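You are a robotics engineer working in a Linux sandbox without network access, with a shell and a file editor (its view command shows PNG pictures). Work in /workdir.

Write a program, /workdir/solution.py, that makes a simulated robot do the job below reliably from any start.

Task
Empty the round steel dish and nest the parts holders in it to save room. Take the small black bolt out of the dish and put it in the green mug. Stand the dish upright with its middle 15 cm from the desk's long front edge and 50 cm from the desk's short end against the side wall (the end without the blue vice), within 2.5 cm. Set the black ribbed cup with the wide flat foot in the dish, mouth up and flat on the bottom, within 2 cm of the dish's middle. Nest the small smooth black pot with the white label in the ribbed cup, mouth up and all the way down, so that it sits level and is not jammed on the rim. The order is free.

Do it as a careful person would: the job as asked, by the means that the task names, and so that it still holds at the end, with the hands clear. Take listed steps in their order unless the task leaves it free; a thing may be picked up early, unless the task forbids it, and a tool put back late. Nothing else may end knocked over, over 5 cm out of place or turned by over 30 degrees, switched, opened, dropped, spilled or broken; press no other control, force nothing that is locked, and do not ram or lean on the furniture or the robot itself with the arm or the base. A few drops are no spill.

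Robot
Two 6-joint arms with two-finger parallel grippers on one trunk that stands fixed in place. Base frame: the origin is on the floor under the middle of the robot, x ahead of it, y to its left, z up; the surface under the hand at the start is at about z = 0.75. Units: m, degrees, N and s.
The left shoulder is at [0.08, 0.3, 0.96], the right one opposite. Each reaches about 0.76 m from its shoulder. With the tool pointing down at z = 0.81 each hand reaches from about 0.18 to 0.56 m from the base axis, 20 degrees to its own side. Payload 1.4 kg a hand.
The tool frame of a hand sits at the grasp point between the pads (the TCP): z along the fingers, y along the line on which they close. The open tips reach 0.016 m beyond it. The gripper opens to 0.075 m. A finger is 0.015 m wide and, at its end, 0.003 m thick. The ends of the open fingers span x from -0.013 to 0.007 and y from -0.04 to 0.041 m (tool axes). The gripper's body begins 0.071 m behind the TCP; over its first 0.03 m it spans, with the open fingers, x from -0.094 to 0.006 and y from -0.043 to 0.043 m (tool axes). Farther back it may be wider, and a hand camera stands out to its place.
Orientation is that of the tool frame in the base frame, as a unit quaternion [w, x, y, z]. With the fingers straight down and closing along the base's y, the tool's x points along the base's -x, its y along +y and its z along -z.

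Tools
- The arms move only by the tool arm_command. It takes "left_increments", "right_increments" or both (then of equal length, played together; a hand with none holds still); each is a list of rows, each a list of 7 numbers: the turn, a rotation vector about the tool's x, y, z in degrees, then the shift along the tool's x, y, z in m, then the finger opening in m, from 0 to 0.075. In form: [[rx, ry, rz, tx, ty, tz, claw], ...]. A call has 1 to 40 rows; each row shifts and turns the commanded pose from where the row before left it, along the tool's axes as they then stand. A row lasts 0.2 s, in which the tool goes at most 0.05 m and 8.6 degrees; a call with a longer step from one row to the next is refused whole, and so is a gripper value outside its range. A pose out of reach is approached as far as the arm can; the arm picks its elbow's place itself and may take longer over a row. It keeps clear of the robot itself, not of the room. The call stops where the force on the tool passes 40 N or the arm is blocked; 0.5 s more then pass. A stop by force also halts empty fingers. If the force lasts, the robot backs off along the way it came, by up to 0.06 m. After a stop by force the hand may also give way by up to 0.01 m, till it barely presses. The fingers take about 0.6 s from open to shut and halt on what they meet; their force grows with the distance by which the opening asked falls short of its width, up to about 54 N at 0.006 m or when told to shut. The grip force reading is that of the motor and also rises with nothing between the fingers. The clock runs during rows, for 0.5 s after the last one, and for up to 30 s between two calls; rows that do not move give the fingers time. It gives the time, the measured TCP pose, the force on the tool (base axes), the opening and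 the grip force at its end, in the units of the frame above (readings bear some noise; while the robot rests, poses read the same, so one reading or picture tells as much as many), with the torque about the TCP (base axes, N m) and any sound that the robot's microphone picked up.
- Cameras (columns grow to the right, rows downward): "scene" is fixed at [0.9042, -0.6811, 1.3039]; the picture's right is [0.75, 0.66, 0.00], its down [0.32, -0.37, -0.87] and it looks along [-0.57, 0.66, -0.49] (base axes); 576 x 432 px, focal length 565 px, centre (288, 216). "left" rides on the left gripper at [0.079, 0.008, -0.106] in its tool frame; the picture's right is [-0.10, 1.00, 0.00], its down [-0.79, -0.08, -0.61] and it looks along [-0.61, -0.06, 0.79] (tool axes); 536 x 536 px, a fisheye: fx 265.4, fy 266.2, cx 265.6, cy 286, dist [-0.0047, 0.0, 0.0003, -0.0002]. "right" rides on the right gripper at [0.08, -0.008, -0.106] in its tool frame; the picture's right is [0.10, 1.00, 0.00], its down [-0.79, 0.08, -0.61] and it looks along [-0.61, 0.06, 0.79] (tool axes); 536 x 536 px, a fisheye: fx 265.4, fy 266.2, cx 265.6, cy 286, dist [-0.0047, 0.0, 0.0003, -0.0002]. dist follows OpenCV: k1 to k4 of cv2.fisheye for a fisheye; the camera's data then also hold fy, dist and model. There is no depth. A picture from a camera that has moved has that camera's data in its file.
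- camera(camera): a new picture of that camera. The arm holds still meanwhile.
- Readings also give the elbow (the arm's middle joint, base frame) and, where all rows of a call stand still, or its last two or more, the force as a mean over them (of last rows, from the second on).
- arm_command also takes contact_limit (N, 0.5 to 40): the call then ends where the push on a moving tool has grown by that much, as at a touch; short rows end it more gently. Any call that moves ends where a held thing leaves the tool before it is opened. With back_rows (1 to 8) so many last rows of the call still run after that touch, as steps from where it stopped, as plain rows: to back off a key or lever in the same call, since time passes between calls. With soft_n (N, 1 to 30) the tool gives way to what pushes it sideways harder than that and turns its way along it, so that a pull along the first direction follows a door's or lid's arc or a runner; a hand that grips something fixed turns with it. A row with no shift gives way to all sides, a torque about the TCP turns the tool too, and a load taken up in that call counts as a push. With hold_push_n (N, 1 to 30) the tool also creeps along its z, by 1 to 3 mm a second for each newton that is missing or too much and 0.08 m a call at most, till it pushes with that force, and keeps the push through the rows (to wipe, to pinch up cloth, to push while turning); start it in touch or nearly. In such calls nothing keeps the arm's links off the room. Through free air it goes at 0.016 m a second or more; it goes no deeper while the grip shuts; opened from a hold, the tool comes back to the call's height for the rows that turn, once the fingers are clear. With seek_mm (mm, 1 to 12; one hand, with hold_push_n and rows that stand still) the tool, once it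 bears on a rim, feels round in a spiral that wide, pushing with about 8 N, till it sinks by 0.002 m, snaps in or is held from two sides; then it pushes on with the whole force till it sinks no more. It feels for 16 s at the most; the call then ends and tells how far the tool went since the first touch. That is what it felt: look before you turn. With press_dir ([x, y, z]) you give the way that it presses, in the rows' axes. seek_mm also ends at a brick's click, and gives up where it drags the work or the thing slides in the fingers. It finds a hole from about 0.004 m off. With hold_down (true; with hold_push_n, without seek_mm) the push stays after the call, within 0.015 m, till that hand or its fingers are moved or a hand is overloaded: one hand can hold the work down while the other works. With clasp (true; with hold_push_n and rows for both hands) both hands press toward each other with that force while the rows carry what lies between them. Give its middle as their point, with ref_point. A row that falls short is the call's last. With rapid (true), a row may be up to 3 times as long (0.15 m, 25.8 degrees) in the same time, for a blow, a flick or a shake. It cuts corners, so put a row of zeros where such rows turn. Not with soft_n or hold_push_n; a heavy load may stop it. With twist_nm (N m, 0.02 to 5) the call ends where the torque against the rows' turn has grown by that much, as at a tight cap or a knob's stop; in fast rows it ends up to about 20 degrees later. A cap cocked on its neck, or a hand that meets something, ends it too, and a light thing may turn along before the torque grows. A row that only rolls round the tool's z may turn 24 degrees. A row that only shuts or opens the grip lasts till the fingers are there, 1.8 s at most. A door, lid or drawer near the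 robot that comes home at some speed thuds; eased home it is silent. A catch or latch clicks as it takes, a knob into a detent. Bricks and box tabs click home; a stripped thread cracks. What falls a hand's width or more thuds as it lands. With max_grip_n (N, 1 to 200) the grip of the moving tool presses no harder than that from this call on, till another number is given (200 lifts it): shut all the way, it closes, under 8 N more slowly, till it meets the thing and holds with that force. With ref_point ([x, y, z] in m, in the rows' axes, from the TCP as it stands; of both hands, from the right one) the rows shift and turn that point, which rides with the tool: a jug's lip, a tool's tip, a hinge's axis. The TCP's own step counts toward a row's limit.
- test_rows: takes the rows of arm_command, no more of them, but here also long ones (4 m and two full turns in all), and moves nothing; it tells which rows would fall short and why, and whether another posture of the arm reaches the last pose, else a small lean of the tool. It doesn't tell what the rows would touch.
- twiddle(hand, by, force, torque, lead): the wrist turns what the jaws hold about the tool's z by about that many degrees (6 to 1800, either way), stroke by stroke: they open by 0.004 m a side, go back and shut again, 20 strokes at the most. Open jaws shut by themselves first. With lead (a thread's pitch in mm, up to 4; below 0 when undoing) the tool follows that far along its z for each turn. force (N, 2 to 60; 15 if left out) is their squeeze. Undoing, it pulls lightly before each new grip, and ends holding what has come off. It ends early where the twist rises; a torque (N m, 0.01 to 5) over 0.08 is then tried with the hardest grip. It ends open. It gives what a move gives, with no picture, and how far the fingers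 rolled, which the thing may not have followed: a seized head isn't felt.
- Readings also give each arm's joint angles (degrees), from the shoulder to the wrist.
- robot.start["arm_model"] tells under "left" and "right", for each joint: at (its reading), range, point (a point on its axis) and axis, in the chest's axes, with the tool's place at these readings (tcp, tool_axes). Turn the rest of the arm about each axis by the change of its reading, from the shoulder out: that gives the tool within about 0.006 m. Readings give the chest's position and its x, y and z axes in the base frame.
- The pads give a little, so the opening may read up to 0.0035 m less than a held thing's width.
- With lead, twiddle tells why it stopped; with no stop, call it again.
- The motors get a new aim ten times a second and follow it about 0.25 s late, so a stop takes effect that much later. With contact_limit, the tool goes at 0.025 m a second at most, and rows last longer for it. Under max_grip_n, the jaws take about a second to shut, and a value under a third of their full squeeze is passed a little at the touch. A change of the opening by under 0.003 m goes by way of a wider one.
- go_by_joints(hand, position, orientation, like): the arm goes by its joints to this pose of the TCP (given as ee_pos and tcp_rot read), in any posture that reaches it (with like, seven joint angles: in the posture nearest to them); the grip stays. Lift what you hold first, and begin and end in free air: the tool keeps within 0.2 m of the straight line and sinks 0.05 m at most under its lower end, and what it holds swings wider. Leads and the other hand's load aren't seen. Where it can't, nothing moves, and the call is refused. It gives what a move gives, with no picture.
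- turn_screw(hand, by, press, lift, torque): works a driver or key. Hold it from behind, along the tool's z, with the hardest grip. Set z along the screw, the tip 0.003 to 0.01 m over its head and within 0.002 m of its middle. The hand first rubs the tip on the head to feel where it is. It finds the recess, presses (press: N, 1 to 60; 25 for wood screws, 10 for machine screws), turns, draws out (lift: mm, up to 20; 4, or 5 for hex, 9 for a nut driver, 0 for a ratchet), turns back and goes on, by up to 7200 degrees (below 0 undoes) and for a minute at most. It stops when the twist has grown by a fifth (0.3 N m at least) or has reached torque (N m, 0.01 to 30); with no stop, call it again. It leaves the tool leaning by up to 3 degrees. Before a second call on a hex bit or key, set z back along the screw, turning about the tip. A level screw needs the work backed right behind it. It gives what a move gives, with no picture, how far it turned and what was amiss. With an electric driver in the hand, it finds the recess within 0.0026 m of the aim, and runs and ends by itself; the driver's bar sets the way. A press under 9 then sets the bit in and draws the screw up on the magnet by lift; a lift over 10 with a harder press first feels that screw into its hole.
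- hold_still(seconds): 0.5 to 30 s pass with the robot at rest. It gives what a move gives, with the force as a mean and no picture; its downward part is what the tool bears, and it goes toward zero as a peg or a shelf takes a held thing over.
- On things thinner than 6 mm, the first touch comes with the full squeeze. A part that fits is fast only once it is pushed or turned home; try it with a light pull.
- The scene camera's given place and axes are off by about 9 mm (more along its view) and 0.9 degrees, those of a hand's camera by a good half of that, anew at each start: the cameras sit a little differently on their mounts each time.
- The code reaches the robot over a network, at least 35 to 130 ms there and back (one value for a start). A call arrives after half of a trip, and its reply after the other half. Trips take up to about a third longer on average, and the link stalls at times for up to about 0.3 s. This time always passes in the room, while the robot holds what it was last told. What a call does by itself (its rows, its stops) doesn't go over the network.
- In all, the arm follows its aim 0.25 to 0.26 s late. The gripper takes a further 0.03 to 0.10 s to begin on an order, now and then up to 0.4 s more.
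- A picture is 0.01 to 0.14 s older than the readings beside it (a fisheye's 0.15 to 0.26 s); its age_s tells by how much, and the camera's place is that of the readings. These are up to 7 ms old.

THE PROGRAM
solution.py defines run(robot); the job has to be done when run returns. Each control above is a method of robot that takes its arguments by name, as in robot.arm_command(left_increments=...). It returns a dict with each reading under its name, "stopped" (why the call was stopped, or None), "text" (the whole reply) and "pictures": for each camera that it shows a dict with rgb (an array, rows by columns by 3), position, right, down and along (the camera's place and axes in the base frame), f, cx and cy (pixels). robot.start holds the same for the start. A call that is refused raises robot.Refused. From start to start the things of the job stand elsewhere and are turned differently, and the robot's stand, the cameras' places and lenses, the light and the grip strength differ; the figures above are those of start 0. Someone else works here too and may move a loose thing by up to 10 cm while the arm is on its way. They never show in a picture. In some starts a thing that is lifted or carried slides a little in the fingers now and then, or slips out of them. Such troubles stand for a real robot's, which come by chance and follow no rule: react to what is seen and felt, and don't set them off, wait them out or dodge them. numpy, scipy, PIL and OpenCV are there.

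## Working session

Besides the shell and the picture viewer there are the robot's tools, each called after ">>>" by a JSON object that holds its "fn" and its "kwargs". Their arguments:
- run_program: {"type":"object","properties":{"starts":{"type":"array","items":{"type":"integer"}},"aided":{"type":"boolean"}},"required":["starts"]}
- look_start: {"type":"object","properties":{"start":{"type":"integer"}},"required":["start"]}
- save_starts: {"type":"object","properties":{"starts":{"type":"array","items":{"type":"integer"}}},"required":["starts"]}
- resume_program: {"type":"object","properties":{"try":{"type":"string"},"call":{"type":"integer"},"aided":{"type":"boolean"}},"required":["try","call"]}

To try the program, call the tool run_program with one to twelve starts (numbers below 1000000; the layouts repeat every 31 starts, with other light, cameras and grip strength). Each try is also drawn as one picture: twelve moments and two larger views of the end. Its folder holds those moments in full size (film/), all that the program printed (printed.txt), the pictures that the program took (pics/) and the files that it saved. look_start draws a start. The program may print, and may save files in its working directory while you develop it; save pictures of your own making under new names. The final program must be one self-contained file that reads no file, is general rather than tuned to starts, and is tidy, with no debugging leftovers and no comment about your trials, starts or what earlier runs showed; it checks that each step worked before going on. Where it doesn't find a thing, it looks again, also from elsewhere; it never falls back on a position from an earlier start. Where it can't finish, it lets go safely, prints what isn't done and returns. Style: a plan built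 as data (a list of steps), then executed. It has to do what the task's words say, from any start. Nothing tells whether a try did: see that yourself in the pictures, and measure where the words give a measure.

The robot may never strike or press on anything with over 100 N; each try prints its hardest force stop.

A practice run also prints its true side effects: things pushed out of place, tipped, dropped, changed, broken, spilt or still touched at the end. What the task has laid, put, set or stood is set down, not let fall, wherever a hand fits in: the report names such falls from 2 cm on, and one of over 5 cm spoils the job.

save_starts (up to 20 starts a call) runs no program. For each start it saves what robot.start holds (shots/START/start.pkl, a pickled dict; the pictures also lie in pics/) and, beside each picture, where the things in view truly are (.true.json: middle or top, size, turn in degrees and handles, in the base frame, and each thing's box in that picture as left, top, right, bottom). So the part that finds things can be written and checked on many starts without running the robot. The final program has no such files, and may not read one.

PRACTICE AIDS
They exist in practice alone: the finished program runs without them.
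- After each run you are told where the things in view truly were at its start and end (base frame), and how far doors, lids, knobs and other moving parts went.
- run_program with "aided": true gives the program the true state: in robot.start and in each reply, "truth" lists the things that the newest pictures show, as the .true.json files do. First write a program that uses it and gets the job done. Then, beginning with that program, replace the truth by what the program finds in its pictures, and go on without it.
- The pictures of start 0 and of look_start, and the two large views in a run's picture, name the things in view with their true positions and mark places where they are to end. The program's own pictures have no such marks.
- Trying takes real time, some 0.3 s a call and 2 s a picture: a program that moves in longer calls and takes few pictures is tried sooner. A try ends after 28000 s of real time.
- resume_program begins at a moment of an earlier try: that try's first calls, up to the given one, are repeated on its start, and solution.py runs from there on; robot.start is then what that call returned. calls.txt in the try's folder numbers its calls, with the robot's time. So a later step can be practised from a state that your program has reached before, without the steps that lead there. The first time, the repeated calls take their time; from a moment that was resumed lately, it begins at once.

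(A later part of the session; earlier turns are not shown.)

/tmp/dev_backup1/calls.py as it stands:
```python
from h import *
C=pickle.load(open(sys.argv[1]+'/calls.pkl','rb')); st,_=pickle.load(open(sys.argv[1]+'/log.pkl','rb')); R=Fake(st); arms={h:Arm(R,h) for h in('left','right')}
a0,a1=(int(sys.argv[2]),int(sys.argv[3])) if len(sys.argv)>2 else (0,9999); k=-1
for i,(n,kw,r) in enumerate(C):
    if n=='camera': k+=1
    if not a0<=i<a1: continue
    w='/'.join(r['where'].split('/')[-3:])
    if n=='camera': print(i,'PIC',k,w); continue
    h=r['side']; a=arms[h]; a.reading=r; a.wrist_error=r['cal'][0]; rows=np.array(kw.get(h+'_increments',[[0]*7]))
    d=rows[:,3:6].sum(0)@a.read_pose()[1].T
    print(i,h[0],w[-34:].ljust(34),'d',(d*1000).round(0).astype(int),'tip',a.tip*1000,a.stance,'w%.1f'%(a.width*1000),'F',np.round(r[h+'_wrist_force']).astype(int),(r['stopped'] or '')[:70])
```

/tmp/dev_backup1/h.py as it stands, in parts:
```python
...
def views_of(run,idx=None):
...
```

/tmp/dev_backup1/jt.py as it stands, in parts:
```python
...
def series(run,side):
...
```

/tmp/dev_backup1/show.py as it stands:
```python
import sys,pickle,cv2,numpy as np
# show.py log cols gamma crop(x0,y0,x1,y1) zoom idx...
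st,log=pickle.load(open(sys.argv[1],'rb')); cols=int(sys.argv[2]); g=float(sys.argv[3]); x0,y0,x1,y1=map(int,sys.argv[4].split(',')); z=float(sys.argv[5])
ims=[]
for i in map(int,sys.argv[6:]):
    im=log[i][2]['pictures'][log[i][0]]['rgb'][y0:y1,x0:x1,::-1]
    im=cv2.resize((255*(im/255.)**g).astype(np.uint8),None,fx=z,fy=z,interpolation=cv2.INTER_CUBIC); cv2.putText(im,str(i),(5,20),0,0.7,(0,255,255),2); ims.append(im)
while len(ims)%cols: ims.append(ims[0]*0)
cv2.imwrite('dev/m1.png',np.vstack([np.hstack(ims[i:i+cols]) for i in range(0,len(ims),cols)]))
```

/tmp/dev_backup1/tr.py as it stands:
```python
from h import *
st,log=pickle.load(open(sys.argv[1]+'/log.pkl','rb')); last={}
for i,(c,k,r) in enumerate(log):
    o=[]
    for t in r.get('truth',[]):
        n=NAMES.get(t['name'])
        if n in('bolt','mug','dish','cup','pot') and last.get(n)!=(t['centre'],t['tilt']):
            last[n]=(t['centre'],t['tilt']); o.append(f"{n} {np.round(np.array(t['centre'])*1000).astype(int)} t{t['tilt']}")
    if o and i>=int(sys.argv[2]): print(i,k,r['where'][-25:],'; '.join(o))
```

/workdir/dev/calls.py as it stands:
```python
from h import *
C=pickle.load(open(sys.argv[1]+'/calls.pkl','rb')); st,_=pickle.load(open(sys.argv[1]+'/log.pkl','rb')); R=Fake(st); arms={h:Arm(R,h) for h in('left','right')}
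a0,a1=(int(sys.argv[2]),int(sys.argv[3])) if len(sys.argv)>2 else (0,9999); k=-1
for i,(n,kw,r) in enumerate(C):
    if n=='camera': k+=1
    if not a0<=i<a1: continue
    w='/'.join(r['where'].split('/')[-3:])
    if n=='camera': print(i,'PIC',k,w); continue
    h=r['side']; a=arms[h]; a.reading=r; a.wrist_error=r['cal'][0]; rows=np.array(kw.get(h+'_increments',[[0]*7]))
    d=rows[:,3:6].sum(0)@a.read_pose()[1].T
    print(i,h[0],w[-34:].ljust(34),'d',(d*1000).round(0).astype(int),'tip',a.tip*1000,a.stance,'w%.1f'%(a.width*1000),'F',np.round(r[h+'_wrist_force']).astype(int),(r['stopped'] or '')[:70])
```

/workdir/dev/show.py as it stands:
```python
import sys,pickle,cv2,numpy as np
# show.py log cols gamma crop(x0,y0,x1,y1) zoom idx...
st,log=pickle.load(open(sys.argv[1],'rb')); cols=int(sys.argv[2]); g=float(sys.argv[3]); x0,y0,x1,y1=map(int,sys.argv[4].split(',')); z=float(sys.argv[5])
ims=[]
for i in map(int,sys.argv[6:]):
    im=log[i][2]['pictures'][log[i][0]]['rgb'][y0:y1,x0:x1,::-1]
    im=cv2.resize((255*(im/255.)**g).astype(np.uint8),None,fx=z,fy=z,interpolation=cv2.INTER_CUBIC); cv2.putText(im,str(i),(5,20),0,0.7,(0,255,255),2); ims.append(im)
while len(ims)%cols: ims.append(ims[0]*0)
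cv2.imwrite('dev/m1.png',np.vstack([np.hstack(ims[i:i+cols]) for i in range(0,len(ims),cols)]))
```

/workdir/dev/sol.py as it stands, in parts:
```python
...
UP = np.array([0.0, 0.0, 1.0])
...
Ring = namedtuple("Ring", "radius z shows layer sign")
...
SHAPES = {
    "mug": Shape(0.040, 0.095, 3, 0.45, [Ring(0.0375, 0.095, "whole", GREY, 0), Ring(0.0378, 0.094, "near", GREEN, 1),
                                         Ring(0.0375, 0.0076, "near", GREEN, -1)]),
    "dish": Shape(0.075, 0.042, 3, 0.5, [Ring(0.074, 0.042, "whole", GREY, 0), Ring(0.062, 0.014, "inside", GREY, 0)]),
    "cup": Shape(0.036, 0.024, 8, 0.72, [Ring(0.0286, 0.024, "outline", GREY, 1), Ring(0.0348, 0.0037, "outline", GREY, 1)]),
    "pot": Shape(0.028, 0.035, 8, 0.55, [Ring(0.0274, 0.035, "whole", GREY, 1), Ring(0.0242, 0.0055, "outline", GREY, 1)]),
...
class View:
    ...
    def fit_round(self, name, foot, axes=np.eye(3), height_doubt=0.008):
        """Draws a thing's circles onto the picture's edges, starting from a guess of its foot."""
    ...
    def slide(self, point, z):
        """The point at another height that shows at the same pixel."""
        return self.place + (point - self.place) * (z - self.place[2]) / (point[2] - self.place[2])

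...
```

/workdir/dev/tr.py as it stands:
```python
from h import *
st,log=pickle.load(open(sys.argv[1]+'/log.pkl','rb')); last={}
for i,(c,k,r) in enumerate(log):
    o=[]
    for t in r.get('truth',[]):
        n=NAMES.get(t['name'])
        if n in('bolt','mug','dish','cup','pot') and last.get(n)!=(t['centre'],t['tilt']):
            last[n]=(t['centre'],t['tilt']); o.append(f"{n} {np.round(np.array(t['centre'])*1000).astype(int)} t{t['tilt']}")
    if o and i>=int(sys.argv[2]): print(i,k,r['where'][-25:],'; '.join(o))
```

View /workdir/runs/011_start0/film.png

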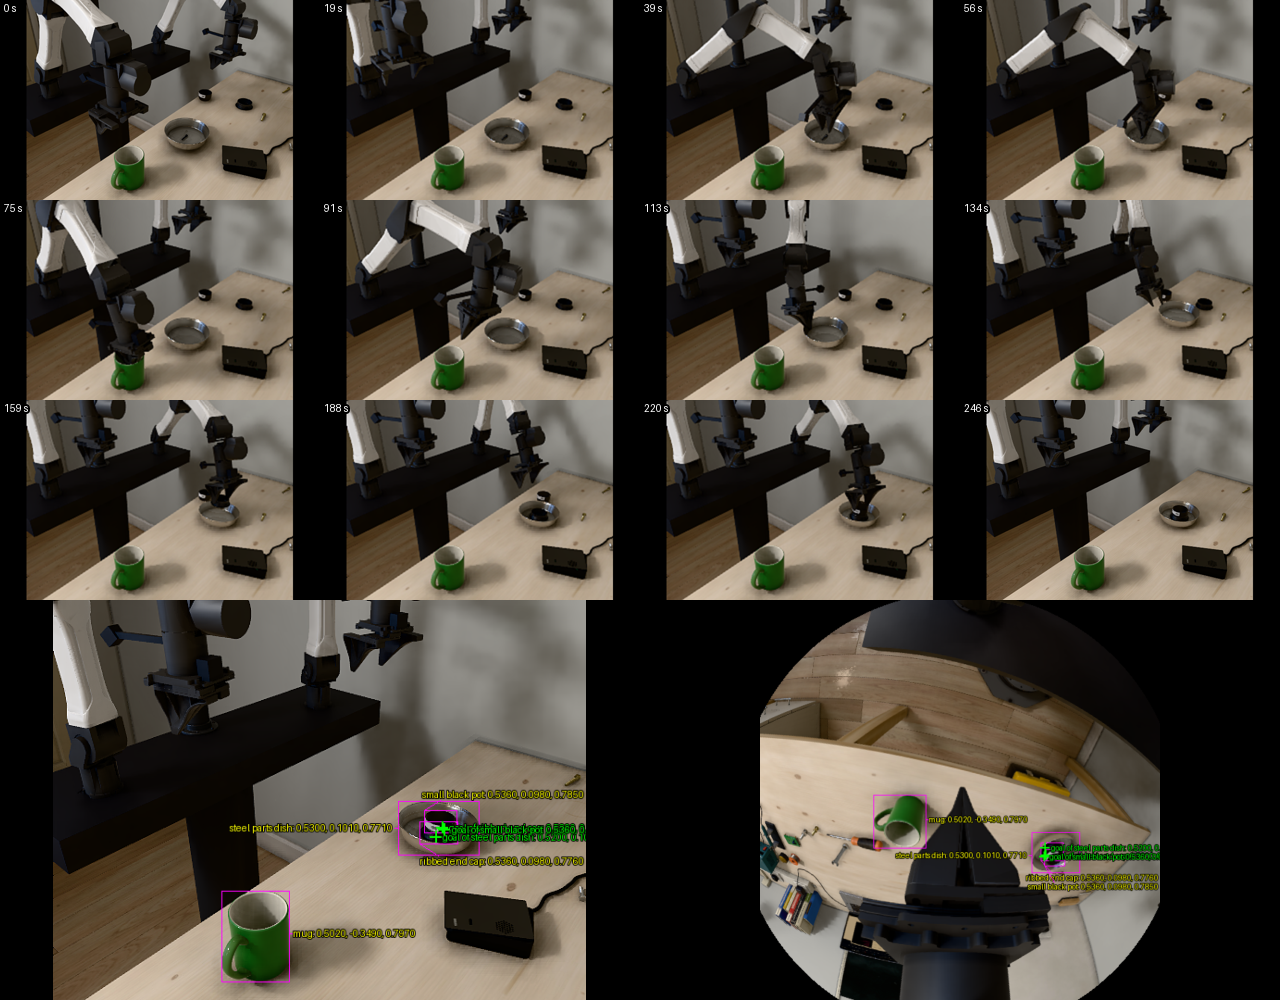

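```bash
cd /workdir && python3 dev/tr.py runs/011_start0 7; python3 dev/calls.py runs/011_start0 195 273 | cut -c1-150; python3 dev/tr.py runs/011_start3 18; python3 dev/calls.py runs/011_start3 160 175 | cut -c1-150
```

```text
10 52 carry/play/take/look bolt [514 -86 771] t5
11 58 drop_in_mug/approach/look bolt [ 501 -325  880] t13
12 63 drop_in_mug/approach/look bolt [ 498 -333  861] t13
13 86 rry/play/drop_in_mug/look bolt [ 490 -311  760] t177
18 114 carry/play/take/look dish [506 -81 781] t4
19 131 carry/play/set_down dish [527 101 776] t7
20 133 rry/play/set_down/release dish [530 101 771] t0
25 162 carry/play/take/look cup [565 258 788] t1
26 168 ay/set_down/approach/look cup [526 101 825] t0
27 179 carry/play/set_down cup [533  98 776] t0
31 201 y/play/take/approach/look pot [474 243 767] t0
35 224 carry/play/take/look pot [477 243 793] t1
36 229 ay/set_down/approach/look pot [535  97 851] t1
37 232 ay/set_down/approach/look pot [534  96 834] t1
38 237 carry/play/set_down pot [533  98 811] t1
39 244 carry/play/set_down cup [527 101 776] t0; pot [526 102 799] t2
40 252 carry/play/set_down cup [536  98 776] t0; pot [536  98 785] t0
195 PIC 30 take/approach/look
196 l take/approach/creep                d [  1  -2 -10] tip [398.3 206.6 852.4] [-9.7 24.7  0.3] w75.1 F [-3  1  1] 
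197 l take/approach/creep                d [  2  -2 -10] tip [404.1 205.  843.9] [-9.9 25.4 -0. ] w75.1 F [-5  0  0] 
198 l take/approach/creep                d [ -3   0 -10] tip [401.3 205.6 836.3] [-10.   25.1   0.1] w75.1 F [-3  1  2] 
199 l take/approach/creep                d [ -1  -1 -10] tip [400.  205.  824.8] [-10.2  24.9   0.1] w75.1 F [0 0 1] 
200 l take/approach/creep                d [  1   0 -10] tip [400.4 204.4 814.9] [-9.9 24.7  0.1] w75.1 F [-4  2  2] 
201 PIC 31 take/approach/look
202 l play/take/grip                     d [0 0 0] tip [400.5 204.5 814.9] [-9.9 24.7  0.1] w75.1 F [-2  1  2] 
203 l approach/travel/creep              d [ 0  0 12] tip [394.1 206.  816.1] [-9.8 23.1  0.2] w75.1 F [ 0  0 -4] 
204 l approach/travel/creep              d [ 6 -1 11] tip [403.1 203.5 829.4] [-9.9 25.2 -0. ] w75.1 F [-3  1 -2] 
205 l take/approach/travel               d [61 37 33] tip [465.7 238.6 867.7] [-9.5 26.2  0.5] w75.1 F [-6  0 -1] 
206 l approach/travel/settle             d [-1  2 -7] tip [464.7 241.1 860.5] [-9.9 24.9  0.3] w75.1 F [-5  0 -1] 
207 PIC 32 take/approach/look
208 l take/approach/creep                d [  5   1 -10] tip [467.6 242.5 849.8] [-10.2  24.4  -0.1] w75.1 F [-1 -1  1] 
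209 l take/approach/creep                d [  2   0 -10] tip [474.9 241.1 844.7] [-10.   25.9   0.1] w75.1 F [1 0 2] 
210 l take/approach/creep                d [ -5   1 -10] tip [469.3 241.8 834.2] [-10.   24.8  -0.1] w75.1 F [-1  0  3] 
211 l take/approach/creep                d [  0   0 -10] tip [470.1 242.3 824.3] [-10.1  24.9  -0.1] w75.1 F [ 0 -2  2] 
212 l take/approach/creep                d [  0   0 -10] tip [469.4 241.2 814.1] [-10.1  25.1  -0. ] w75.1 F [0 0 3] 
213 PIC 33 take/approach/look
214 l play/take/creep                    d [  1   0 -10] tip [469.2 243.  802.9] [-9.8 25.   0.2] w75.1 F [2 0 3] 
215 l play/take/creep                    d [  1  -2 -10] tip [468.9 242.4 792.7] [-9.9 24.9  0.2] w75.1 F [0 0 2] 
216 l play/take/creep                    d [  1  -1 -10] tip [469.9 241.3 781.5] [-10.   24.5   0.2] w75.1 F [-2  1  2] 
217 l play/take/creep                    d [ 0  0 -7] tip [471.9 240.7 776.3] [-10.1  25.5   0. ] w75.1 F [1 0 3] 
218 PIC 34 carry/play/take
219 l play/take/grip                     d [0 0 0] tip [471.8 241.1 776.1] [-9.8 25.5  0.1] w55.3 F [-1  1  1] 
220 l play/take/creep                    d [ 0  0 10] tip [467.2 242.5 777.1] [-9.7 24.2 -0.1] w55.3 F [ 2 -1 -3] 
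221 l play/take/creep                    d [ 4 -1 10] tip [470.3 242.4 786. ] [-10.   24.3   0.1] w55.3 F [ 3 -1 -3] 
222 l play/take/creep                    d [ 1 -1 10] tip [472.7 240.6 795.6] [-10.1  24.6   0.2] w55.3 F [-1  0 -2] 
223 l play/take/creep                    d [-1  1  3] tip [474.3 240.5 802.7] [-10.2  25.7   0.2] w55.3 F [ 2  0 -1] 
224 PIC 35 play/take/look
225 l approach/travel/creep              d [0 0 8] tip [470.8 240.5 806.7] [-10.1  25.1   0.2] w55.3 F [ 5  0 -2] 
226 l approach/travel/creep              d [3 0 4] tip [472.9 240.2 809.9] [-9.9 25.5  0.1] w55.3 F [ 1  0 -4] 
227 l set_down/approach/travel           d [  44 -152   52] tip [534.2  91.1 871.4] [-19.8  26.9   0.4] w55.3 F [-8  4 -1] 
228 l approach/travel/settle             d [ -3   2 -12] tip [532.4  92.9 861.2] [-20.   25.    0.3] w55.3 F [-1  2  0] 
229 PIC 36 set_down/approach/look
230 l set_down/approach/creep            d [ -1   0 -10] tip [532.4  93.2 854.9] [-20.   25.1   0.2] w55.3 F [1 0 2] 
231 l set_down/approach/creep            d [ -1   0 -10] tip [531.2  92.6 843.6] [-20.   24.7   0. ] w55.3 F [1 0 3] 
232 PIC 37 set_down/approach/look
233 l play/set_down/creep                d [-1  2 -6] tip [527.4  94.4 831.6] [-20.1  24.4   0.1] w55.3 F [ 4 -3  0] 
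234 l play/set_down/creep                d [ 3  0 -6] tip [533.   94.1 831.8] [-19.9  25.6  -0.2] w55.3 F [ 1 -1  1] 
235 l play/set_down/creep                d [-2  1 -6] tip [530.5  94.6 827.1] [-20.   25.1  -0.1] w55.3 F [1 0 1] 
236 l play/set_down/creep                d [ 0  0 -6] tip [530.   95.4 821.3] [-20.   25.1  -0.1] w55.3 F [0 0 2] 
237 PIC 38 carry/play/set_down
238 l play/set_down/creep                d [ 0 -1 -4] tip [528.3  95.1 813.3] [-20.   24.3   0.2] w55.3 F [-1 -1  1] 
239 l play/set_down/creep                d [ 2  0 -4] tip [534.2  94.  812.8] [-19.8  25.7   0.1] w55.3 F [ 4 -3  2] 
240 l play/set_down/creep                d [-3  1 -4] tip [534.5  93.6 812.2] [-19.9  26.    0.2] w55.3 F [-2  0  3] 
241 l play/set_down/creep                d [-4  1 -4] tip [533.2  93.8 811.5] [-19.9  25.7   0.1] w55.3 F [-5  2  2] 
242 l play/set_down/creep                d [-2  1 -4] tip [533.3  94.3 811. ] [-20.   25.8   0. ] w55.3 F [-3  2  5] 
243 l play/set_down/creep                d [ 0  0 11] tip [523.4  98.5 809. ] [-20.   23.3   0.2] w55.3 F [-1  0 -1] 
244 PIC 39 carry/play/set_down
245 l set_down/touch_down/creep          d [ 7 -3 -5] tip [530.7  94.8 805.1] [-20.   24.8   0.2] w55.3 F [-2  0  1] 
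246 l set_down/touch_down/creep          d [ 0  0 -5] tip [532.   94.1 802.6] [-20.   24.9   0.1] w55.3 F [0 0 1] 
247 l set_down/touch_down/creep          d [-2  1 -5] tip [530.5  94.7 796.8] [-20.   24.9   0.1] w55.3 F [0 0 2] 
248 l set_down/touch_down/creep          d [ 0  0 -5] tip [532.1  93.9 795.2] [-19.9  25.4   0.2] w55.3 F [ 7 -3  4] 
249 l set_down/touch_down/creep          d [-1  1 -5] tip [532.4  94.3 794.7] [-20.   25.6  -0. ] w55.3 F [ 5 -2  5] 
250 l set_down/touch_down/creep          d [-2  0 -5] tip [532.3  94.3 794.3] [-20.   25.9   0. ] w55.3 F [-3  1  6] 
251 l set_down/touch_down/creep          d [ 0  0 10] tip [532.4  94.9 795.4] [-20.   25.9   0. ] w55.3 F [2 0 0] 
252 PIC 40 carry/play/set_down
253 l set_down/release/grip              d [0 0 0] tip [530.   95.4 793. ] [-19.9  25.3   0. ] w74.9 F [-1  0  1] 
254 PIC 41 play/set_down/release
255 l set_down/release/creep             d [ 0  0 10] tip [521.9  98.8 791.8] [-20.   23.2   0.2] w74.9 F [-4  1 -1] 
256 l set_down/release/creep             d [ 7 -3 10] tip [529.3  95.4 801. ] [-20.   24.4   0.2] w74.9 F [-2  1 -1] 
257 l set_down/release/creep             d [ 1  0 10] tip [529.1  96.8 804.1] [-19.9  24.3   0.2] w74.9 F [ 2  0 -3] 
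258 l set_down/release/creep             d [ 1 -1 10] tip [531.5  95.7 817.2] [-19.9  25.5   0.1] w74.9 F [ 8 -4 -2] 
259 l set_down/release/creep             d [-1  0 10] tip [528.7  95.8 824.2] [-20.   24.8   0.1] w74.9 F [ 2 -2 -3] 
260 l set_down/release/creep             d [1 0 5] tip [531.3  94.9 829.9] [-20.   25.    0.1] w74.9 F [ 0  0 -2] 
261 l set_down/release/creep             d [ 0  0 20] tip [531.   94.8 851.3] [-20.   25.1   0.1] w74.9 F [ 8 -3 -1] 
262 l set_down/release/creep             d [ 0  0 10] tip [531.1  95.4 859.5] [-20.   24.9   0.1] w74.9 F [-1  0 -5] 
263 PIC 42 play/set_down/look
264 l travel                             d [-28   1  -6] tip [508.5  97.  856.3] [-19.9  20.7   0.1] w74.9 F [ 6 -3  0] 
265 l travel/settle                      d [ -6   0 -11] tip [499.5  97.1 843.2] [-20.   19.8  -0. ] w74.9 F [ 0  1 -1] 
266 PIC 43 
267 l travel                             d [-19 -13 -19] tip [505.4  70.3 837.9] [-129.3   10.     1.3] w74.9 F [ 6 -3  0] 
268 l travel/settle                      d [ -1   2 -12] tip [503.7  73.5 828.4] [-130.     9.6   -0.1] w74.9 F [0 0 1] 
269 PIC 44 
270 l park/travel/creep                  d [ 0  0 11] tip [502.2  74.3 836.3] [-130.     9.7   -0.5] w74.9 F [-8  4 -2] 
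271 l park/travel/creep                  d [ 1 -1  3] tip [505.5  73.4 838.4] [-130.     9.4    0. ] w74.9 F [ 7 -4  1] 
272 l park/travel                        d [-188 -119  184] tip [ 261.6  217.3 1008.6] [-11.1  -0.4   0.2] w74.9 F [ 3 -2  2] 
18 124 carry/play/take/look dish [557 -29 777] t3
19 139 carry/play/set_down dish [568 148 774] t4
20 141 rry/play/set_down/release dish [568 150 771] t0
25 171 carry/play/take/look cup [601 309 785] t0
160 PIC 23 take/approach/look
161 l play/take/creep                    d [ -2  -1 -10] tip [595.7 307.4 780. ] [-0.1 25.  -0.1] w75.2 F [-1  1  2] 
162 l play/take/creep                    d [  0  -1 -10] tip [595.6 307.  771.1] [-0.1 25.  -0.1] w75.2 F [0 1 2] 
163 l play/take/creep                    d [  0  -1 -10] tip [596.  306.6 760.7] [-0.1 25.  -0.1] w75.2 F [-1  1  2] 
164 l play/take/creep                    d [  0   0 -10] tip [595.6 306.9 750.7] [-0.1 25.  -0.1] w75.2 F [1 1 1] 
165 PIC 24 carry/play/take
166 l play/take/grip                     d [0 0 0] tip [595.3 306.4 749. ] [-0.  25.   0.1] w58.3 F [-1  0  1] 
167 l play/take/creep                    d [ 0  0 10] tip [595.  306.  749.5] [-0.2 25.  -0.1] w58.3 F [ 7  0 -3] 
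168 l play/take/creep                    d [ 1  0 10] tip [587.8 306.5 750.8] [-0.1 23.4 -0. ] w58.3 F [-4  0 -2] 
169 l play/take/creep                    d [ 7  0 10] tip [593.2 306.  760.8] [ 0.1 24.2 -0.2] w58.3 F [-4  0 -2] 
170 l play/take/creep                    d [ 2  0 10] tip [597.8 307.  772.6] [ 0.1 25.5 -0.2] w58.3 F [ 4  1 -3] 
171 PIC 25 play/take/look
172 l approach/travel/creep              d [0 0 6] tip [596.8 306.6 775.9] [ 0.1 25.2 -0.2] w58.3 F [-1 -1 -2] 
173 l approach/travel/creep              d [1 0 3] tip [597.9 307.  779.3] [ 0.1 25.3 -0.2] w58.3 F [-2  0 -2] 
174 l set_down/approach/travel           d [ -59 -143   33] tip [569.5 156.1 819.1] [-19.5  25.9   0.1] w0.0 F [1 0 0] stopped in row 8 (left hand): t
```

```bash
cd /workdir && cat dev/jt.py
```

```text
from h import *
def fk(m,q):
    at=np.array(m['at']);P=np.array(m['point']);A=np.array(m['axis']);R=np.eye(3);t=np.zeros(3);ax=[];pt=[]
    for j in range(7):
        a=R@A[j];p=R@P[j]+t;ax.append(a);pt.append(p);Q=turn(a*np.radians(q[j]-at[j]));R=Q@R;t=Q@(t-p)+p
    tcp=R@m['tcp']+t; J=np.array([np.r_[np.cross(a,tcp-p),a] for a,p in zip(ax,pt)]).T
    return tcp,R@np.array(m['tool_axes']).T,J
K=[0,1,3,4,5,6]
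def series(run,side):
    C=pickle.load(open(run+'/calls.pkl','rb')); st,_=pickle.load(open(run+'/log.pkl','rb')); a=Arm(Fake(st),side); m=st['arm_model'][side]; ct,cR=a.read_pose(); out=[]
    for i,(n,kw,r) in enumerate(C):
        if side+'_increments' not in kw: continue
        for row in kw[side+'_increments']: ct=ct+cR@row[3:6]; cR=cR@turn(np.radians(row[:3]))
        a.reading=r; t,R=a.read_pose(); q=np.array(r[side+'_joint angles'])
        if r['stopped']: ct,cR=t.copy(),R.copy()
        J=fk(m,q)[2][:,K]; e=np.degrees(np.linalg.solve(J,np.r_[ct-t,Rotation.from_matrix(cR@R.T).as_rotvec()]))
        out.append((i,q[K],e,(ct-t)*1000,r['stopped'],r['where'].split('/')[-2:],len(kw[side+'_increments'])))
    return out
if __name__=='__main__':
    S=series(sys.argv[1],sys.argv[2]); f=lambda v:' '.join('%6.1f'%x for x in v)
    for p,s in zip(S,S[1:]):
        if int(sys.argv[3])<=s[0]<int(sys.argv[4]): print('%3d'%s[0],'dc',f(s[1]+s[2]-p[1]-p[2]),'| dq',f(s[1]-p[1]),'| c-q',f(s[2]),'|',s[6],'STOP' if s[4] else '')
```

```bash
cd /workdir && python3 dev/jt.py runs/011_start0 left 196 262 | awk '{print $1,"dc",$4,$5,$6,"dq",$12,$13,$14,"e",$19,$20,$21,$22,$23,$24}' | column -t
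```

```text
bash: column: command not found
```

```bash
cd /workdir && cat > dev/jt2.py <<'EOF'
from jt import *
S=series(sys.argv[1],sys.argv[2]); f=lambda v:' '.join('%5.1f'%x for x in v)
for p,s in zip(S,S[1:]):
    if int(sys.argv[3])<=s[0]<int(sys.argv[4]): print('%3d'%s[0],'dc',f((s[1]+s[2]-p[1]-p[2])[:4]),'|dq',f((s[1]-p[1])[:4]),'|e',f(s[2]))
EOF
python3 dev/jt2.py runs/011_start0 left 196 262
```

```text
196 dc   0.2   2.1  -0.2  -1.0 |dq   0.2   1.8   0.1  -0.7 |e  -0.2   0.7  -0.1  -0.6  -0.1  -0.0
197 dc   0.0   1.5   0.9  -2.5 |dq  -0.2   1.7   0.4  -2.6 |e   0.1   0.5   0.4  -0.5   0.1   0.1
198 dc   0.3   0.8   1.6  -2.1 |dq   0.1   0.5   1.3  -1.7 |e   0.2   0.8   0.7  -0.9   0.2   0.3
199 dc   0.1   1.3   1.2  -2.3 |dq   0.1   1.4   1.4  -2.5 |e   0.2   0.7   0.4  -0.6   0.3   0.5
200 dc  -0.0   1.4   0.9  -2.4 |dq   0.1   1.5   0.6  -2.0 |e   0.1   0.5   0.7  -1.0   0.2   0.3
202 dc   0.0  -0.0   0.0  -0.0 |dq   0.0   0.0   0.0   0.0 |e   0.2   0.5   0.7  -1.0   0.2   0.4
203 dc   0.1  -1.7  -1.2   3.0 |dq   0.0  -0.3  -0.4   2.4 |e   0.2  -0.9  -0.1  -0.4   0.4   0.3
204 dc   0.1  -1.3  -0.8   0.5 |dq   0.0  -1.4  -1.1   0.3 |e   0.3  -0.8   0.2  -0.3   0.7   0.4
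205 dc  -8.0   7.1 -17.7  10.7 |dq  -7.4   6.0 -17.4  10.3 |e  -0.3   0.4  -0.1   0.1  -0.3  -0.4
206 dc  -0.5   1.3  -0.5   0.5 |dq  -0.5   1.4  -0.6   0.6 |e  -0.4   0.3  -0.0  -0.0  -0.5  -0.4
208 dc  -0.4   1.6   0.2  -1.9 |dq  -0.5   1.7   0.1  -1.4 |e  -0.3   0.3   0.0  -0.6  -0.2  -0.1
209 dc   0.1   1.0   1.3  -2.9 |dq   0.1   0.9   0.5  -2.9 |e  -0.3   0.4   0.8  -0.6  -0.2  -0.2
210 dc  -0.0   0.6   1.4  -1.2 |dq   0.0   0.7   1.3  -1.0 |e  -0.3   0.3   0.9  -0.8  -0.0  -0.2
211 dc   0.0   1.0   1.3  -2.4 |dq  -0.1   1.1   1.1  -2.2 |e  -0.2   0.2   1.1  -0.9   0.3  -0.1
212 dc   0.1   1.0   1.0  -2.1 |dq   0.2   0.9   1.3  -2.4 |e  -0.3   0.3   0.8  -0.6   0.4  -0.1
214 dc   0.1   1.4   0.5  -1.9 |dq  -0.1   1.3   1.0  -2.3 |e  -0.1   0.4   0.3  -0.2   0.3  -0.0
215 dc   0.1   1.6   0.3  -1.7 |dq   0.0   1.4   0.6  -1.7 |e   0.1   0.6   0.0  -0.2   0.3   0.1
216 dc   0.2   1.5   0.4  -2.1 |dq   0.2   1.9   0.0  -1.6 |e   0.1   0.2   0.5  -0.7   0.3   0.2
217 dc   0.0   0.8   0.8  -2.1 |dq   0.0   0.6   0.9  -2.5 |e   0.2   0.4   0.4  -0.3   0.4   0.3
219 dc   0.0   0.0   0.0   0.1 |dq   0.0   0.0   0.1   0.0 |e   0.2   0.4   0.3  -0.3   0.2   0.1
220 dc  -0.0  -1.1  -1.2   3.0 |dq  -0.2  -0.2  -0.4   2.0 |e   0.3  -0.5  -0.5   0.7   0.3   0.0
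221 dc   0.1  -1.1  -1.1   1.1 |dq   0.0  -0.8  -1.4   1.9 |e   0.5  -0.7  -0.2  -0.1   0.3   0.2
222 dc   0.1  -1.5  -0.1   0.9 |dq   0.2  -1.0  -0.8   1.5 |e   0.4  -1.2   0.6  -0.7   0.3   0.4
223 dc  -0.1  -0.9   0.4   0.1 |dq   0.0  -1.3   0.3  -0.1 |e   0.3  -0.7   0.6  -0.5   0.3   0.5
225 dc   0.0  -1.1  -0.6   1.6 |dq   0.1  -0.8  -0.1   1.4 |e   0.3  -1.0   0.1  -0.2   0.3   0.5
226 dc  -0.0  -0.2  -0.5   0.3 |dq   0.0  -0.2  -0.3   0.3 |e   0.2  -1.0  -0.1  -0.2   0.3   0.2
227 dc  15.8  16.8 -39.6  23.5 |dq  16.1  15.0 -38.8  22.5 |e  -0.1   0.7  -0.9   0.7  -0.0  -0.1
228 dc  -0.3   1.5  -0.5   0.7 |dq  -0.2   1.8  -1.3   1.3 |e  -0.1   0.5  -0.1   0.2  -0.2  -0.1
230 dc  -0.0   0.1   2.0  -2.2 |dq   0.0   0.0   1.4  -1.6 |e  -0.2   0.6   0.4  -0.4  -0.4  -0.0
231 dc  -0.2   0.6   1.4  -1.9 |dq  -0.1   0.9   1.1  -1.6 |e  -0.2   0.3   0.7  -0.7  -0.3  -0.0
233 dc  -0.2  -0.4   2.0  -2.0 |dq   0.0  -0.1   2.7  -2.4 |e  -0.4   0.1  -0.0  -0.3  -0.3  -0.1
234 dc  -0.1   0.6   0.7  -1.8 |dq  -0.2   0.1   0.2  -1.5 |e  -0.3   0.5   0.5  -0.6  -0.1  -0.1
235 dc   0.1   0.4   0.6  -0.2 |dq   0.0   0.3   0.5  -0.1 |e  -0.2   0.6   0.5  -0.7   0.1  -0.2
236 dc   0.1   0.4   0.5  -0.9 |dq   0.0   0.2   0.9  -1.2 |e  -0.1   0.9   0.1  -0.4   0.4  -0.2
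238 dc  -0.0   0.5   0.1  -0.6 |dq   0.1   1.0   0.0  -0.3 |e  -0.2   0.4   0.2  -0.7   0.3  -0.2
239 dc  -0.1   0.2   0.7  -1.5 |dq  -0.1   0.1   0.3  -1.7 |e  -0.2   0.5   0.6  -0.5   0.2  -0.3
240 dc   0.1   0.2   0.5  -0.0 |dq   0.1   0.0   0.3  -0.6 |e  -0.2   0.7   0.8   0.1   0.1  -0.2
241 dc  -0.0   0.1   0.3   0.6 |dq   0.0  -0.1   0.2   0.2 |e  -0.2   0.9   0.9   0.5  -0.0  -0.2
242 dc  -0.0   0.4   0.1   0.3 |dq  -0.1   0.1   0.1  -0.1 |e  -0.1   1.2   1.0   0.9   0.0  -0.2
243 dc   0.0  -0.8  -1.2   1.9 |dq   0.0  -0.2  -0.1   2.6 |e  -0.1   0.6  -0.2   0.2   0.1  -0.2
245 dc   0.1   0.7   0.4  -2.8 |dq   0.1   0.9  -0.2  -2.1 |e  -0.1   0.4   0.4  -0.4   0.0  -0.1
246 dc  -0.0   0.0   1.3  -1.6 |dq   0.0   0.3   0.2  -0.7 |e  -0.1   0.2   1.5  -1.4   0.1  -0.1
247 dc  -0.0   0.2   1.0  -1.2 |dq   0.0   0.3   0.9  -1.1 |e  -0.1   0.0   1.6  -1.4   0.1  -0.0
248 dc  -0.1   0.3   0.7  -1.2 |dq   0.0   0.1   0.4  -1.0 |e  -0.2   0.2   2.0  -1.6  -0.0  -0.1
249 dc  -0.0   0.4   0.2  -0.3 |dq  -0.1  -0.1   0.3  -0.5 |e  -0.1   0.8   1.9  -1.4   0.1  -0.1
250 dc   0.1   0.5   0.1   0.0 |dq   0.1  -0.2   0.6  -0.6 |e  -0.1   1.5   1.4  -0.8   0.1  -0.1
251 dc   0.0  -0.8  -1.0   1.8 |dq  -0.1  -0.1  -0.1   0.2 |e  -0.0   0.9   0.5   0.8   0.2   0.0
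253 dc  -0.0   0.0  -0.1   0.1 |dq   0.0   0.2   0.0   0.4 |e  -0.1   0.7   0.5   0.4   0.2  -0.0
255 dc   0.1  -0.7  -1.4   2.3 |dq   0.1  -0.1  -0.2   2.3 |e  -0.1   0.1  -0.7   0.4   0.2  -0.1
256 dc  -0.1  -0.5  -1.0  -0.3 |dq   0.0   0.0  -1.8   0.6 |e  -0.1  -0.4   0.1  -0.5   0.2  -0.1
257 dc  -0.0  -1.3   0.2   0.6 |dq  -0.1  -0.4   0.0   0.6 |e  -0.0  -1.3   0.3  -0.5   0.1  -0.1
258 dc  -0.0  -1.2  -0.2   0.5 |dq  -0.1  -1.6  -0.1   0.3 |e   0.0  -0.9   0.1  -0.3   0.2  -0.0
259 dc   0.2  -0.5  -1.6   2.7 |dq   0.2  -0.4  -1.1   2.3 |e   0.0  -1.0  -0.3   0.1   0.2   0.0
260 dc  -0.1  -0.2  -0.7   0.7 |dq  -0.1   0.0  -1.3   1.1 |e   0.0  -1.2   0.3  -0.3   0.2   0.1
261 dc   0.1  -1.0  -2.8   4.0 |dq   0.1  -1.3  -2.6   3.9 |e   0.0  -0.9   0.1  -0.2   0.2   0.1
```

```bash
cd /workdir && python3 dev/show.py runs/011_start0/log.pkl 4 0.55 110,0,430,360 1.45 14 35 36 37 38 42 43 44
```

```text
(no output)
```

View /workdir/dev/m1.png

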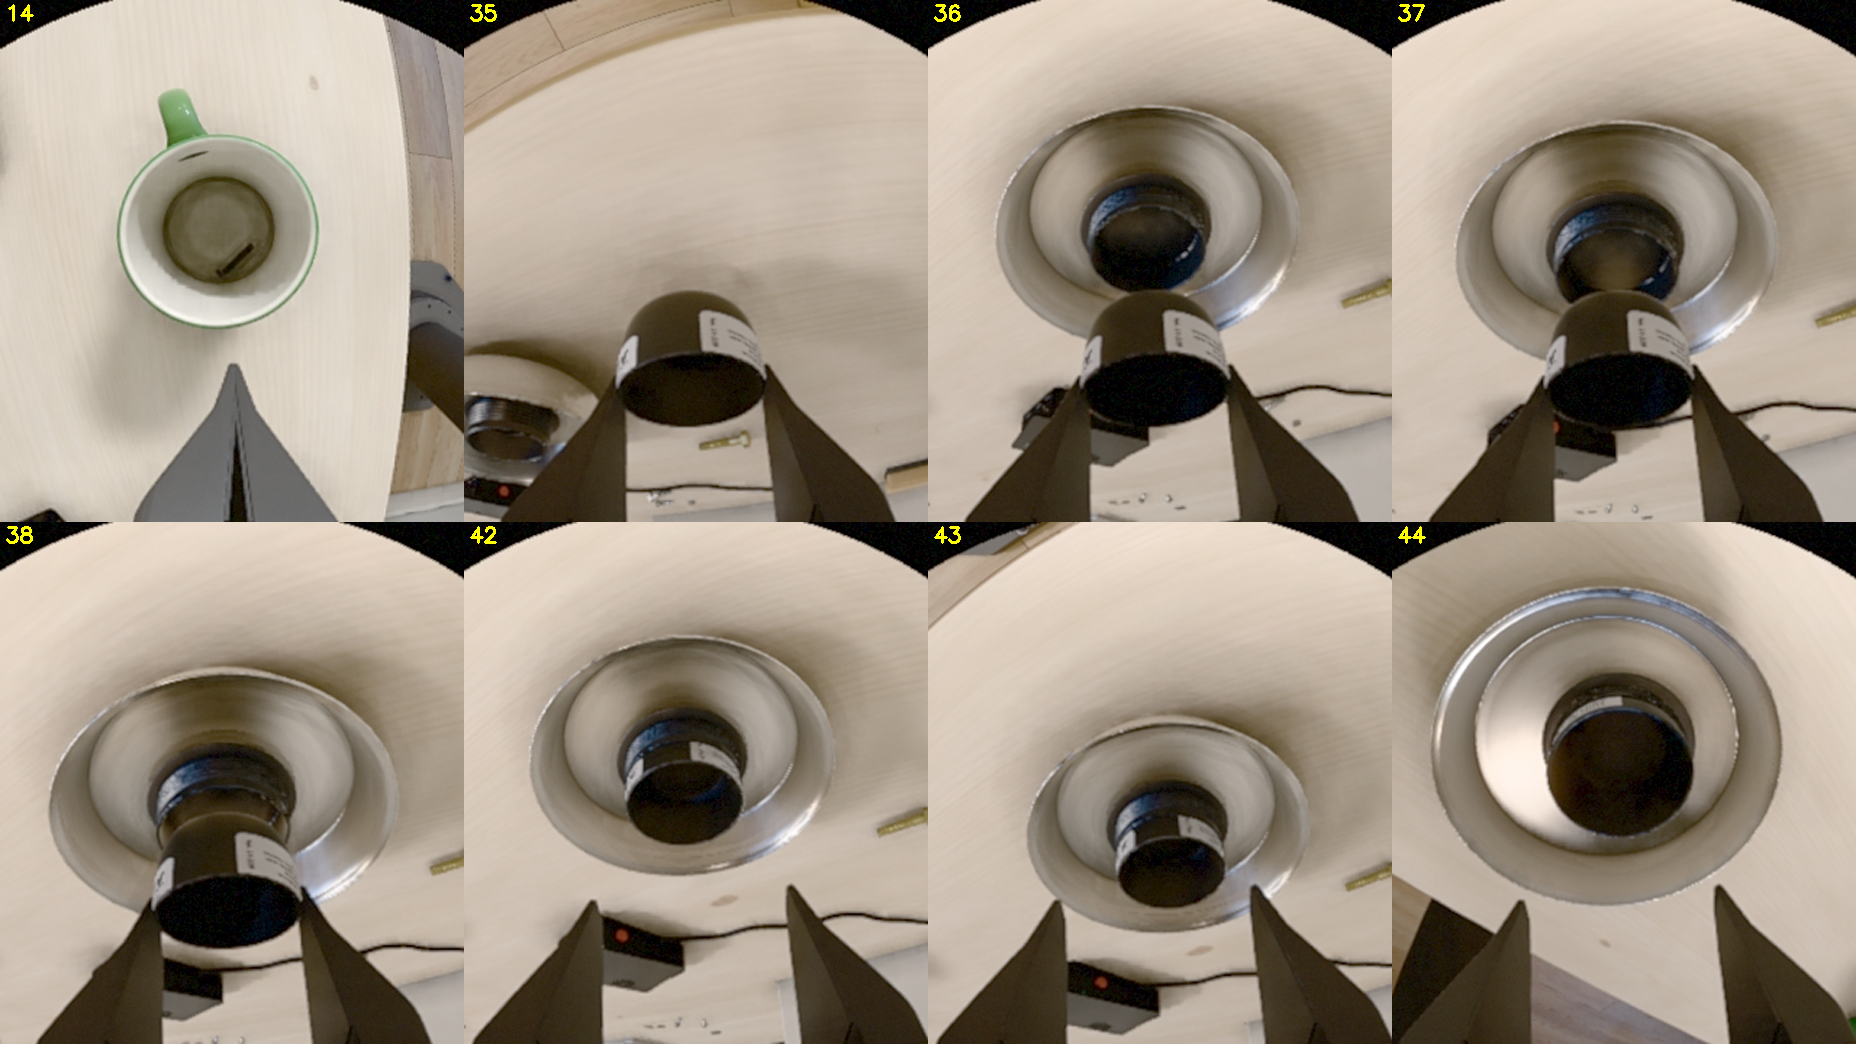

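```bash
cd /workdir && cat > dev/t8.py <<'EOF'
from h import *
import sol
mode=sys.argv[1]
S=SHAPES
L=3 if mode!='lin' else 0
if mode!='lin':
    for k in('cup','pot'): S[k]=S[k]._replace(contrast=float(sys.argv[2]),rings=[r._replace(layer=3) for r in S[k].rings])
S['nest']=S['cup']._replace(height=.038,rings=[Ring(.0274,.038,'outline',L,1),Ring(.0348,.0037,'outline',L,1),Ring(.0286,.024,'outline',L,1)])
def best(v,name,c):
    return max((v.fit_round(name,v.slide(c+UP*dz0,c[2]+dz)) for dz in(-.006,0,.006) for dz0 in (-.008,0,.008)),key=lambda f:f.quality)
for run,items in (('runs/011_start0',[(1,'cup'),(1,'pot'),(22,'cup'),(23,'cup'),(28,'cup'),(29,'cup'),(36,'cup'),(37,'cup'),(32,'pot'),(33,'pot'),(34,'pot'),(41,'nest'),(42,'nest'),(43,'nest'),(44,'nest')]),('runs/010_start0',[(37,'cup'),(38,'cup')]),('runs/011_start3',[(1,'cup'),(1,'pot'),(22,'cup'),(23,'pot')])):
    V=views_of(run,[i for i,_ in items])
    for i,n in items:
        v=V[i]
        if mode=='log': v.layers=np.dstack([v.layers,40*np.log(v.grey+10)])
        if mode=='sqrt': v.layers=np.dstack([v.layers,16*np.sqrt(v.grey+2)])
        c=v.T['cup' if n=='nest' else n]+[0,-.004,0]
        F={k:best(v,k,c) for k in('cup','pot','nest')}
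        print(i,n.ljust(4),' | '.join(f"{k} q{f.quality:.2f} {np.round((f.foot-c)*1000).astype(int)}".ljust(24) for k,f in F.items()))
EOF
python3 dev/t8.py lin; echo; python3 dev/t8.py log 5
```

```text
1 cup  cup q0.90 [ 1 33  6]     | pot q0.50 [-13  31   7]  | nest q0.12 [ 6 22 -6]   
1 pot  cup q0.15 [ 3 -7 -6]     | pot q0.68 [10 20  0]     | nest q0.14 [ 3 -6 -6]   
22 cup  cup q0.91 [1 4 2]        | pot q0.46 [-1  4 -6]     | nest q0.50 [1 3 1]      
23 cup  cup q0.86 [0 0 1]        | pot q0.43 [-3  0 -6]     | nest q0.46 [0 0 2]      
28 cup  cup q0.47 [-3 -1  2]     | pot q0.26 [-8  1 -6]     | nest q0.33 [-11   1  11]
29 cup  cup q0.51 [-1 -1  3]     | pot q0.30 [-3 -1 -5]     | nest q0.35 [-1 -1  3]   
36 cup  cup q0.61 [-1 -1  3]     | pot q0.29 [-3  0 -4]     | nest q0.49 [-1 -1  3]   
37 cup  cup q0.59 [-1  0  4]     | pot q0.25 [-9  4 -2]     | nest q0.58 [-1  0  4]   
32 pot  cup q0.52 [7 1 5]        | pot q0.66 [-1  3  2]     | nest q0.48 [-1  3 -1]   
33 pot  cup q0.51 [5 0 8]        | pot q0.66 [-1  1  2]     | nest q0.46 [-1  1 -1]   
34 pot  cup q0.52 [4 0 9]        | pot q0.61 [-2  1  1]     | nest q0.44 [-1  1 -2]   
41 nest cup q0.36 [-3  0  3]     | pot q0.36 [-3  0  6]     | nest q0.53 [-3  0  3]   
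42 nest cup q0.34 [-1 -1  6]     | pot q0.52 [-1 -1  9]     | nest q0.68 [-1 -1  6]   
43 nest cup q0.44 [ 6 -5 11]     | pot q0.50 [-3 -2  8]     | nest q0.67 [-3 -2  5]   
44 nest cup q0.48 [-6  4 12]     | pot q0.55 [-5  5  6]     | nest q0.81 [-5  5  3]   
37 cup  cup q0.54 [-3 -1  2]     | pot q0.30 [-6  1 -5]     | nest q0.33 [-7  1 -7]   
38 cup  cup q0.56 [-1 -1  3]     | pot q0.33 [-3  0 -4]     | nest q0.40 [-5  0 -6]   
1 cup  cup q0.17 [ 22 -13  -6]  | pot q0.13 [  9 -14  -6]  | nest q0.13 [ 5 -7 -6]   
1 pot  cup q0.12 [-1 25 -6]     | pot q0.10 [-3 14 -6]     | nest q0.10 [-15  19  -6]
22 cup  cup q0.84 [ 1  4 -7]     | pot q0.45 [ -2   4 -14]  | nest q0.46 [ 1  4 -7]   
23 pot  cup q0.00 [ 0 -1 -6]     | pot q0.00 [ 0 -1 -6]     | nest q0.00 [ 0 -1 -6]   

1 cup  cup q0.87 [15 35 -9]     | pot q0.33 [-8 25  6]     | nest q0.08 [ 4 11 -6]   
1 pot  cup q0.13 [ 1 -7  0]     | pot q0.65 [ 16  19 -10]  | nest q0.13 [ 0 -7  0]   
22 cup  cup q0.93 [ 3  3 -1]     | pot q0.59 [ 1  4 -9]     | nest q0.51 [2 3 0]      
23 cup  cup q0.91 [1 0 0]        | pot q0.56 [-1  0 -9]     | nest q0.51 [ -2   0 -11]
28 cup  cup q0.76 [-3 -1  1]     | pot q0.45 [-4  0 -8]     | nest q0.47 [-3 -1  1]   
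29 cup  cup q0.72 [ 0 -2  2]     | pot q0.52 [-2 -1 -6]     | nest q0.48 [-3  0 -8]   
36 cup  cup q0.73 [ 0 -1  1]     | pot q0.46 [-2  0 -5]     | nest q0.59 [ 1 -1  1]   
37 cup  cup q0.72 [0 0 2]        | pot q0.42 [-4  1 -3]     | nest q0.69 [ 0 -1  2]   
32 pot  cup q0.53 [9 0 1]        | pot q0.67 [ 2  2 -1]     | nest q0.47 [ 2  2 -5]   
33 pot  cup q0.54 [10 -1  4]     | pot q0.69 [1 1 0]        | nest q0.45 [ 2  1 -3]   
34 pot  cup q0.56 [ 5 -1  8]     | pot q0.67 [0 1 0]        | nest q0.43 [ 0  1 -3]   
41 nest cup q0.46 [-2  0  2]     | pot q0.46 [-2  0  6]     | nest q0.68 [-3  0  3]   
42 nest cup q0.42 [ 1 -2  3]     | pot q0.59 [ 1 -2  6]     | nest q0.74 [ 0 -2  4]   
43 nest cup q0.50 [ 7 -5  9]     | pot q0.58 [ 0 -3  4]     | nest q0.76 [-2 -2  3]   
44 nest cup q0.55 [-6  3 10]     | pot q0.60 [-7  3  1]     | nest q0.91 [-5  5  2]   
37 cup  cup q0.79 [-2 -1  1]     | pot q0.52 [-4  0 -7]     | nest q0.46 [  0  -1 -12]
38 cup  cup q0.73 [ 1 -2  0]     | pot q0.55 [-2 -1 -7]     | nest q0.49 [-2 -1 -9]   
1 cup  cup q0.13 [ 21 -13  -6]  | pot q0.10 [  9 -15  -6]  | nest q0.12 [ 3 -7 -6]   
1 pot  cup q0.00 [-8 -7  6]     | pot q0.02 [-8 11  0]     | nest q0.00 [-8 -7  6]   
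22 cup  cup q0.84 [  2   4 -10]  | pot q0.48 [  0   4 -17]  | nest q0.47 [ 2  4 -9]   
23 pot  cup q0.00 [ 0 -1 -6]     | pot q0.00 [ 0 -1 -6]     | nest q0.00 [ 0 -1 -6]   
```

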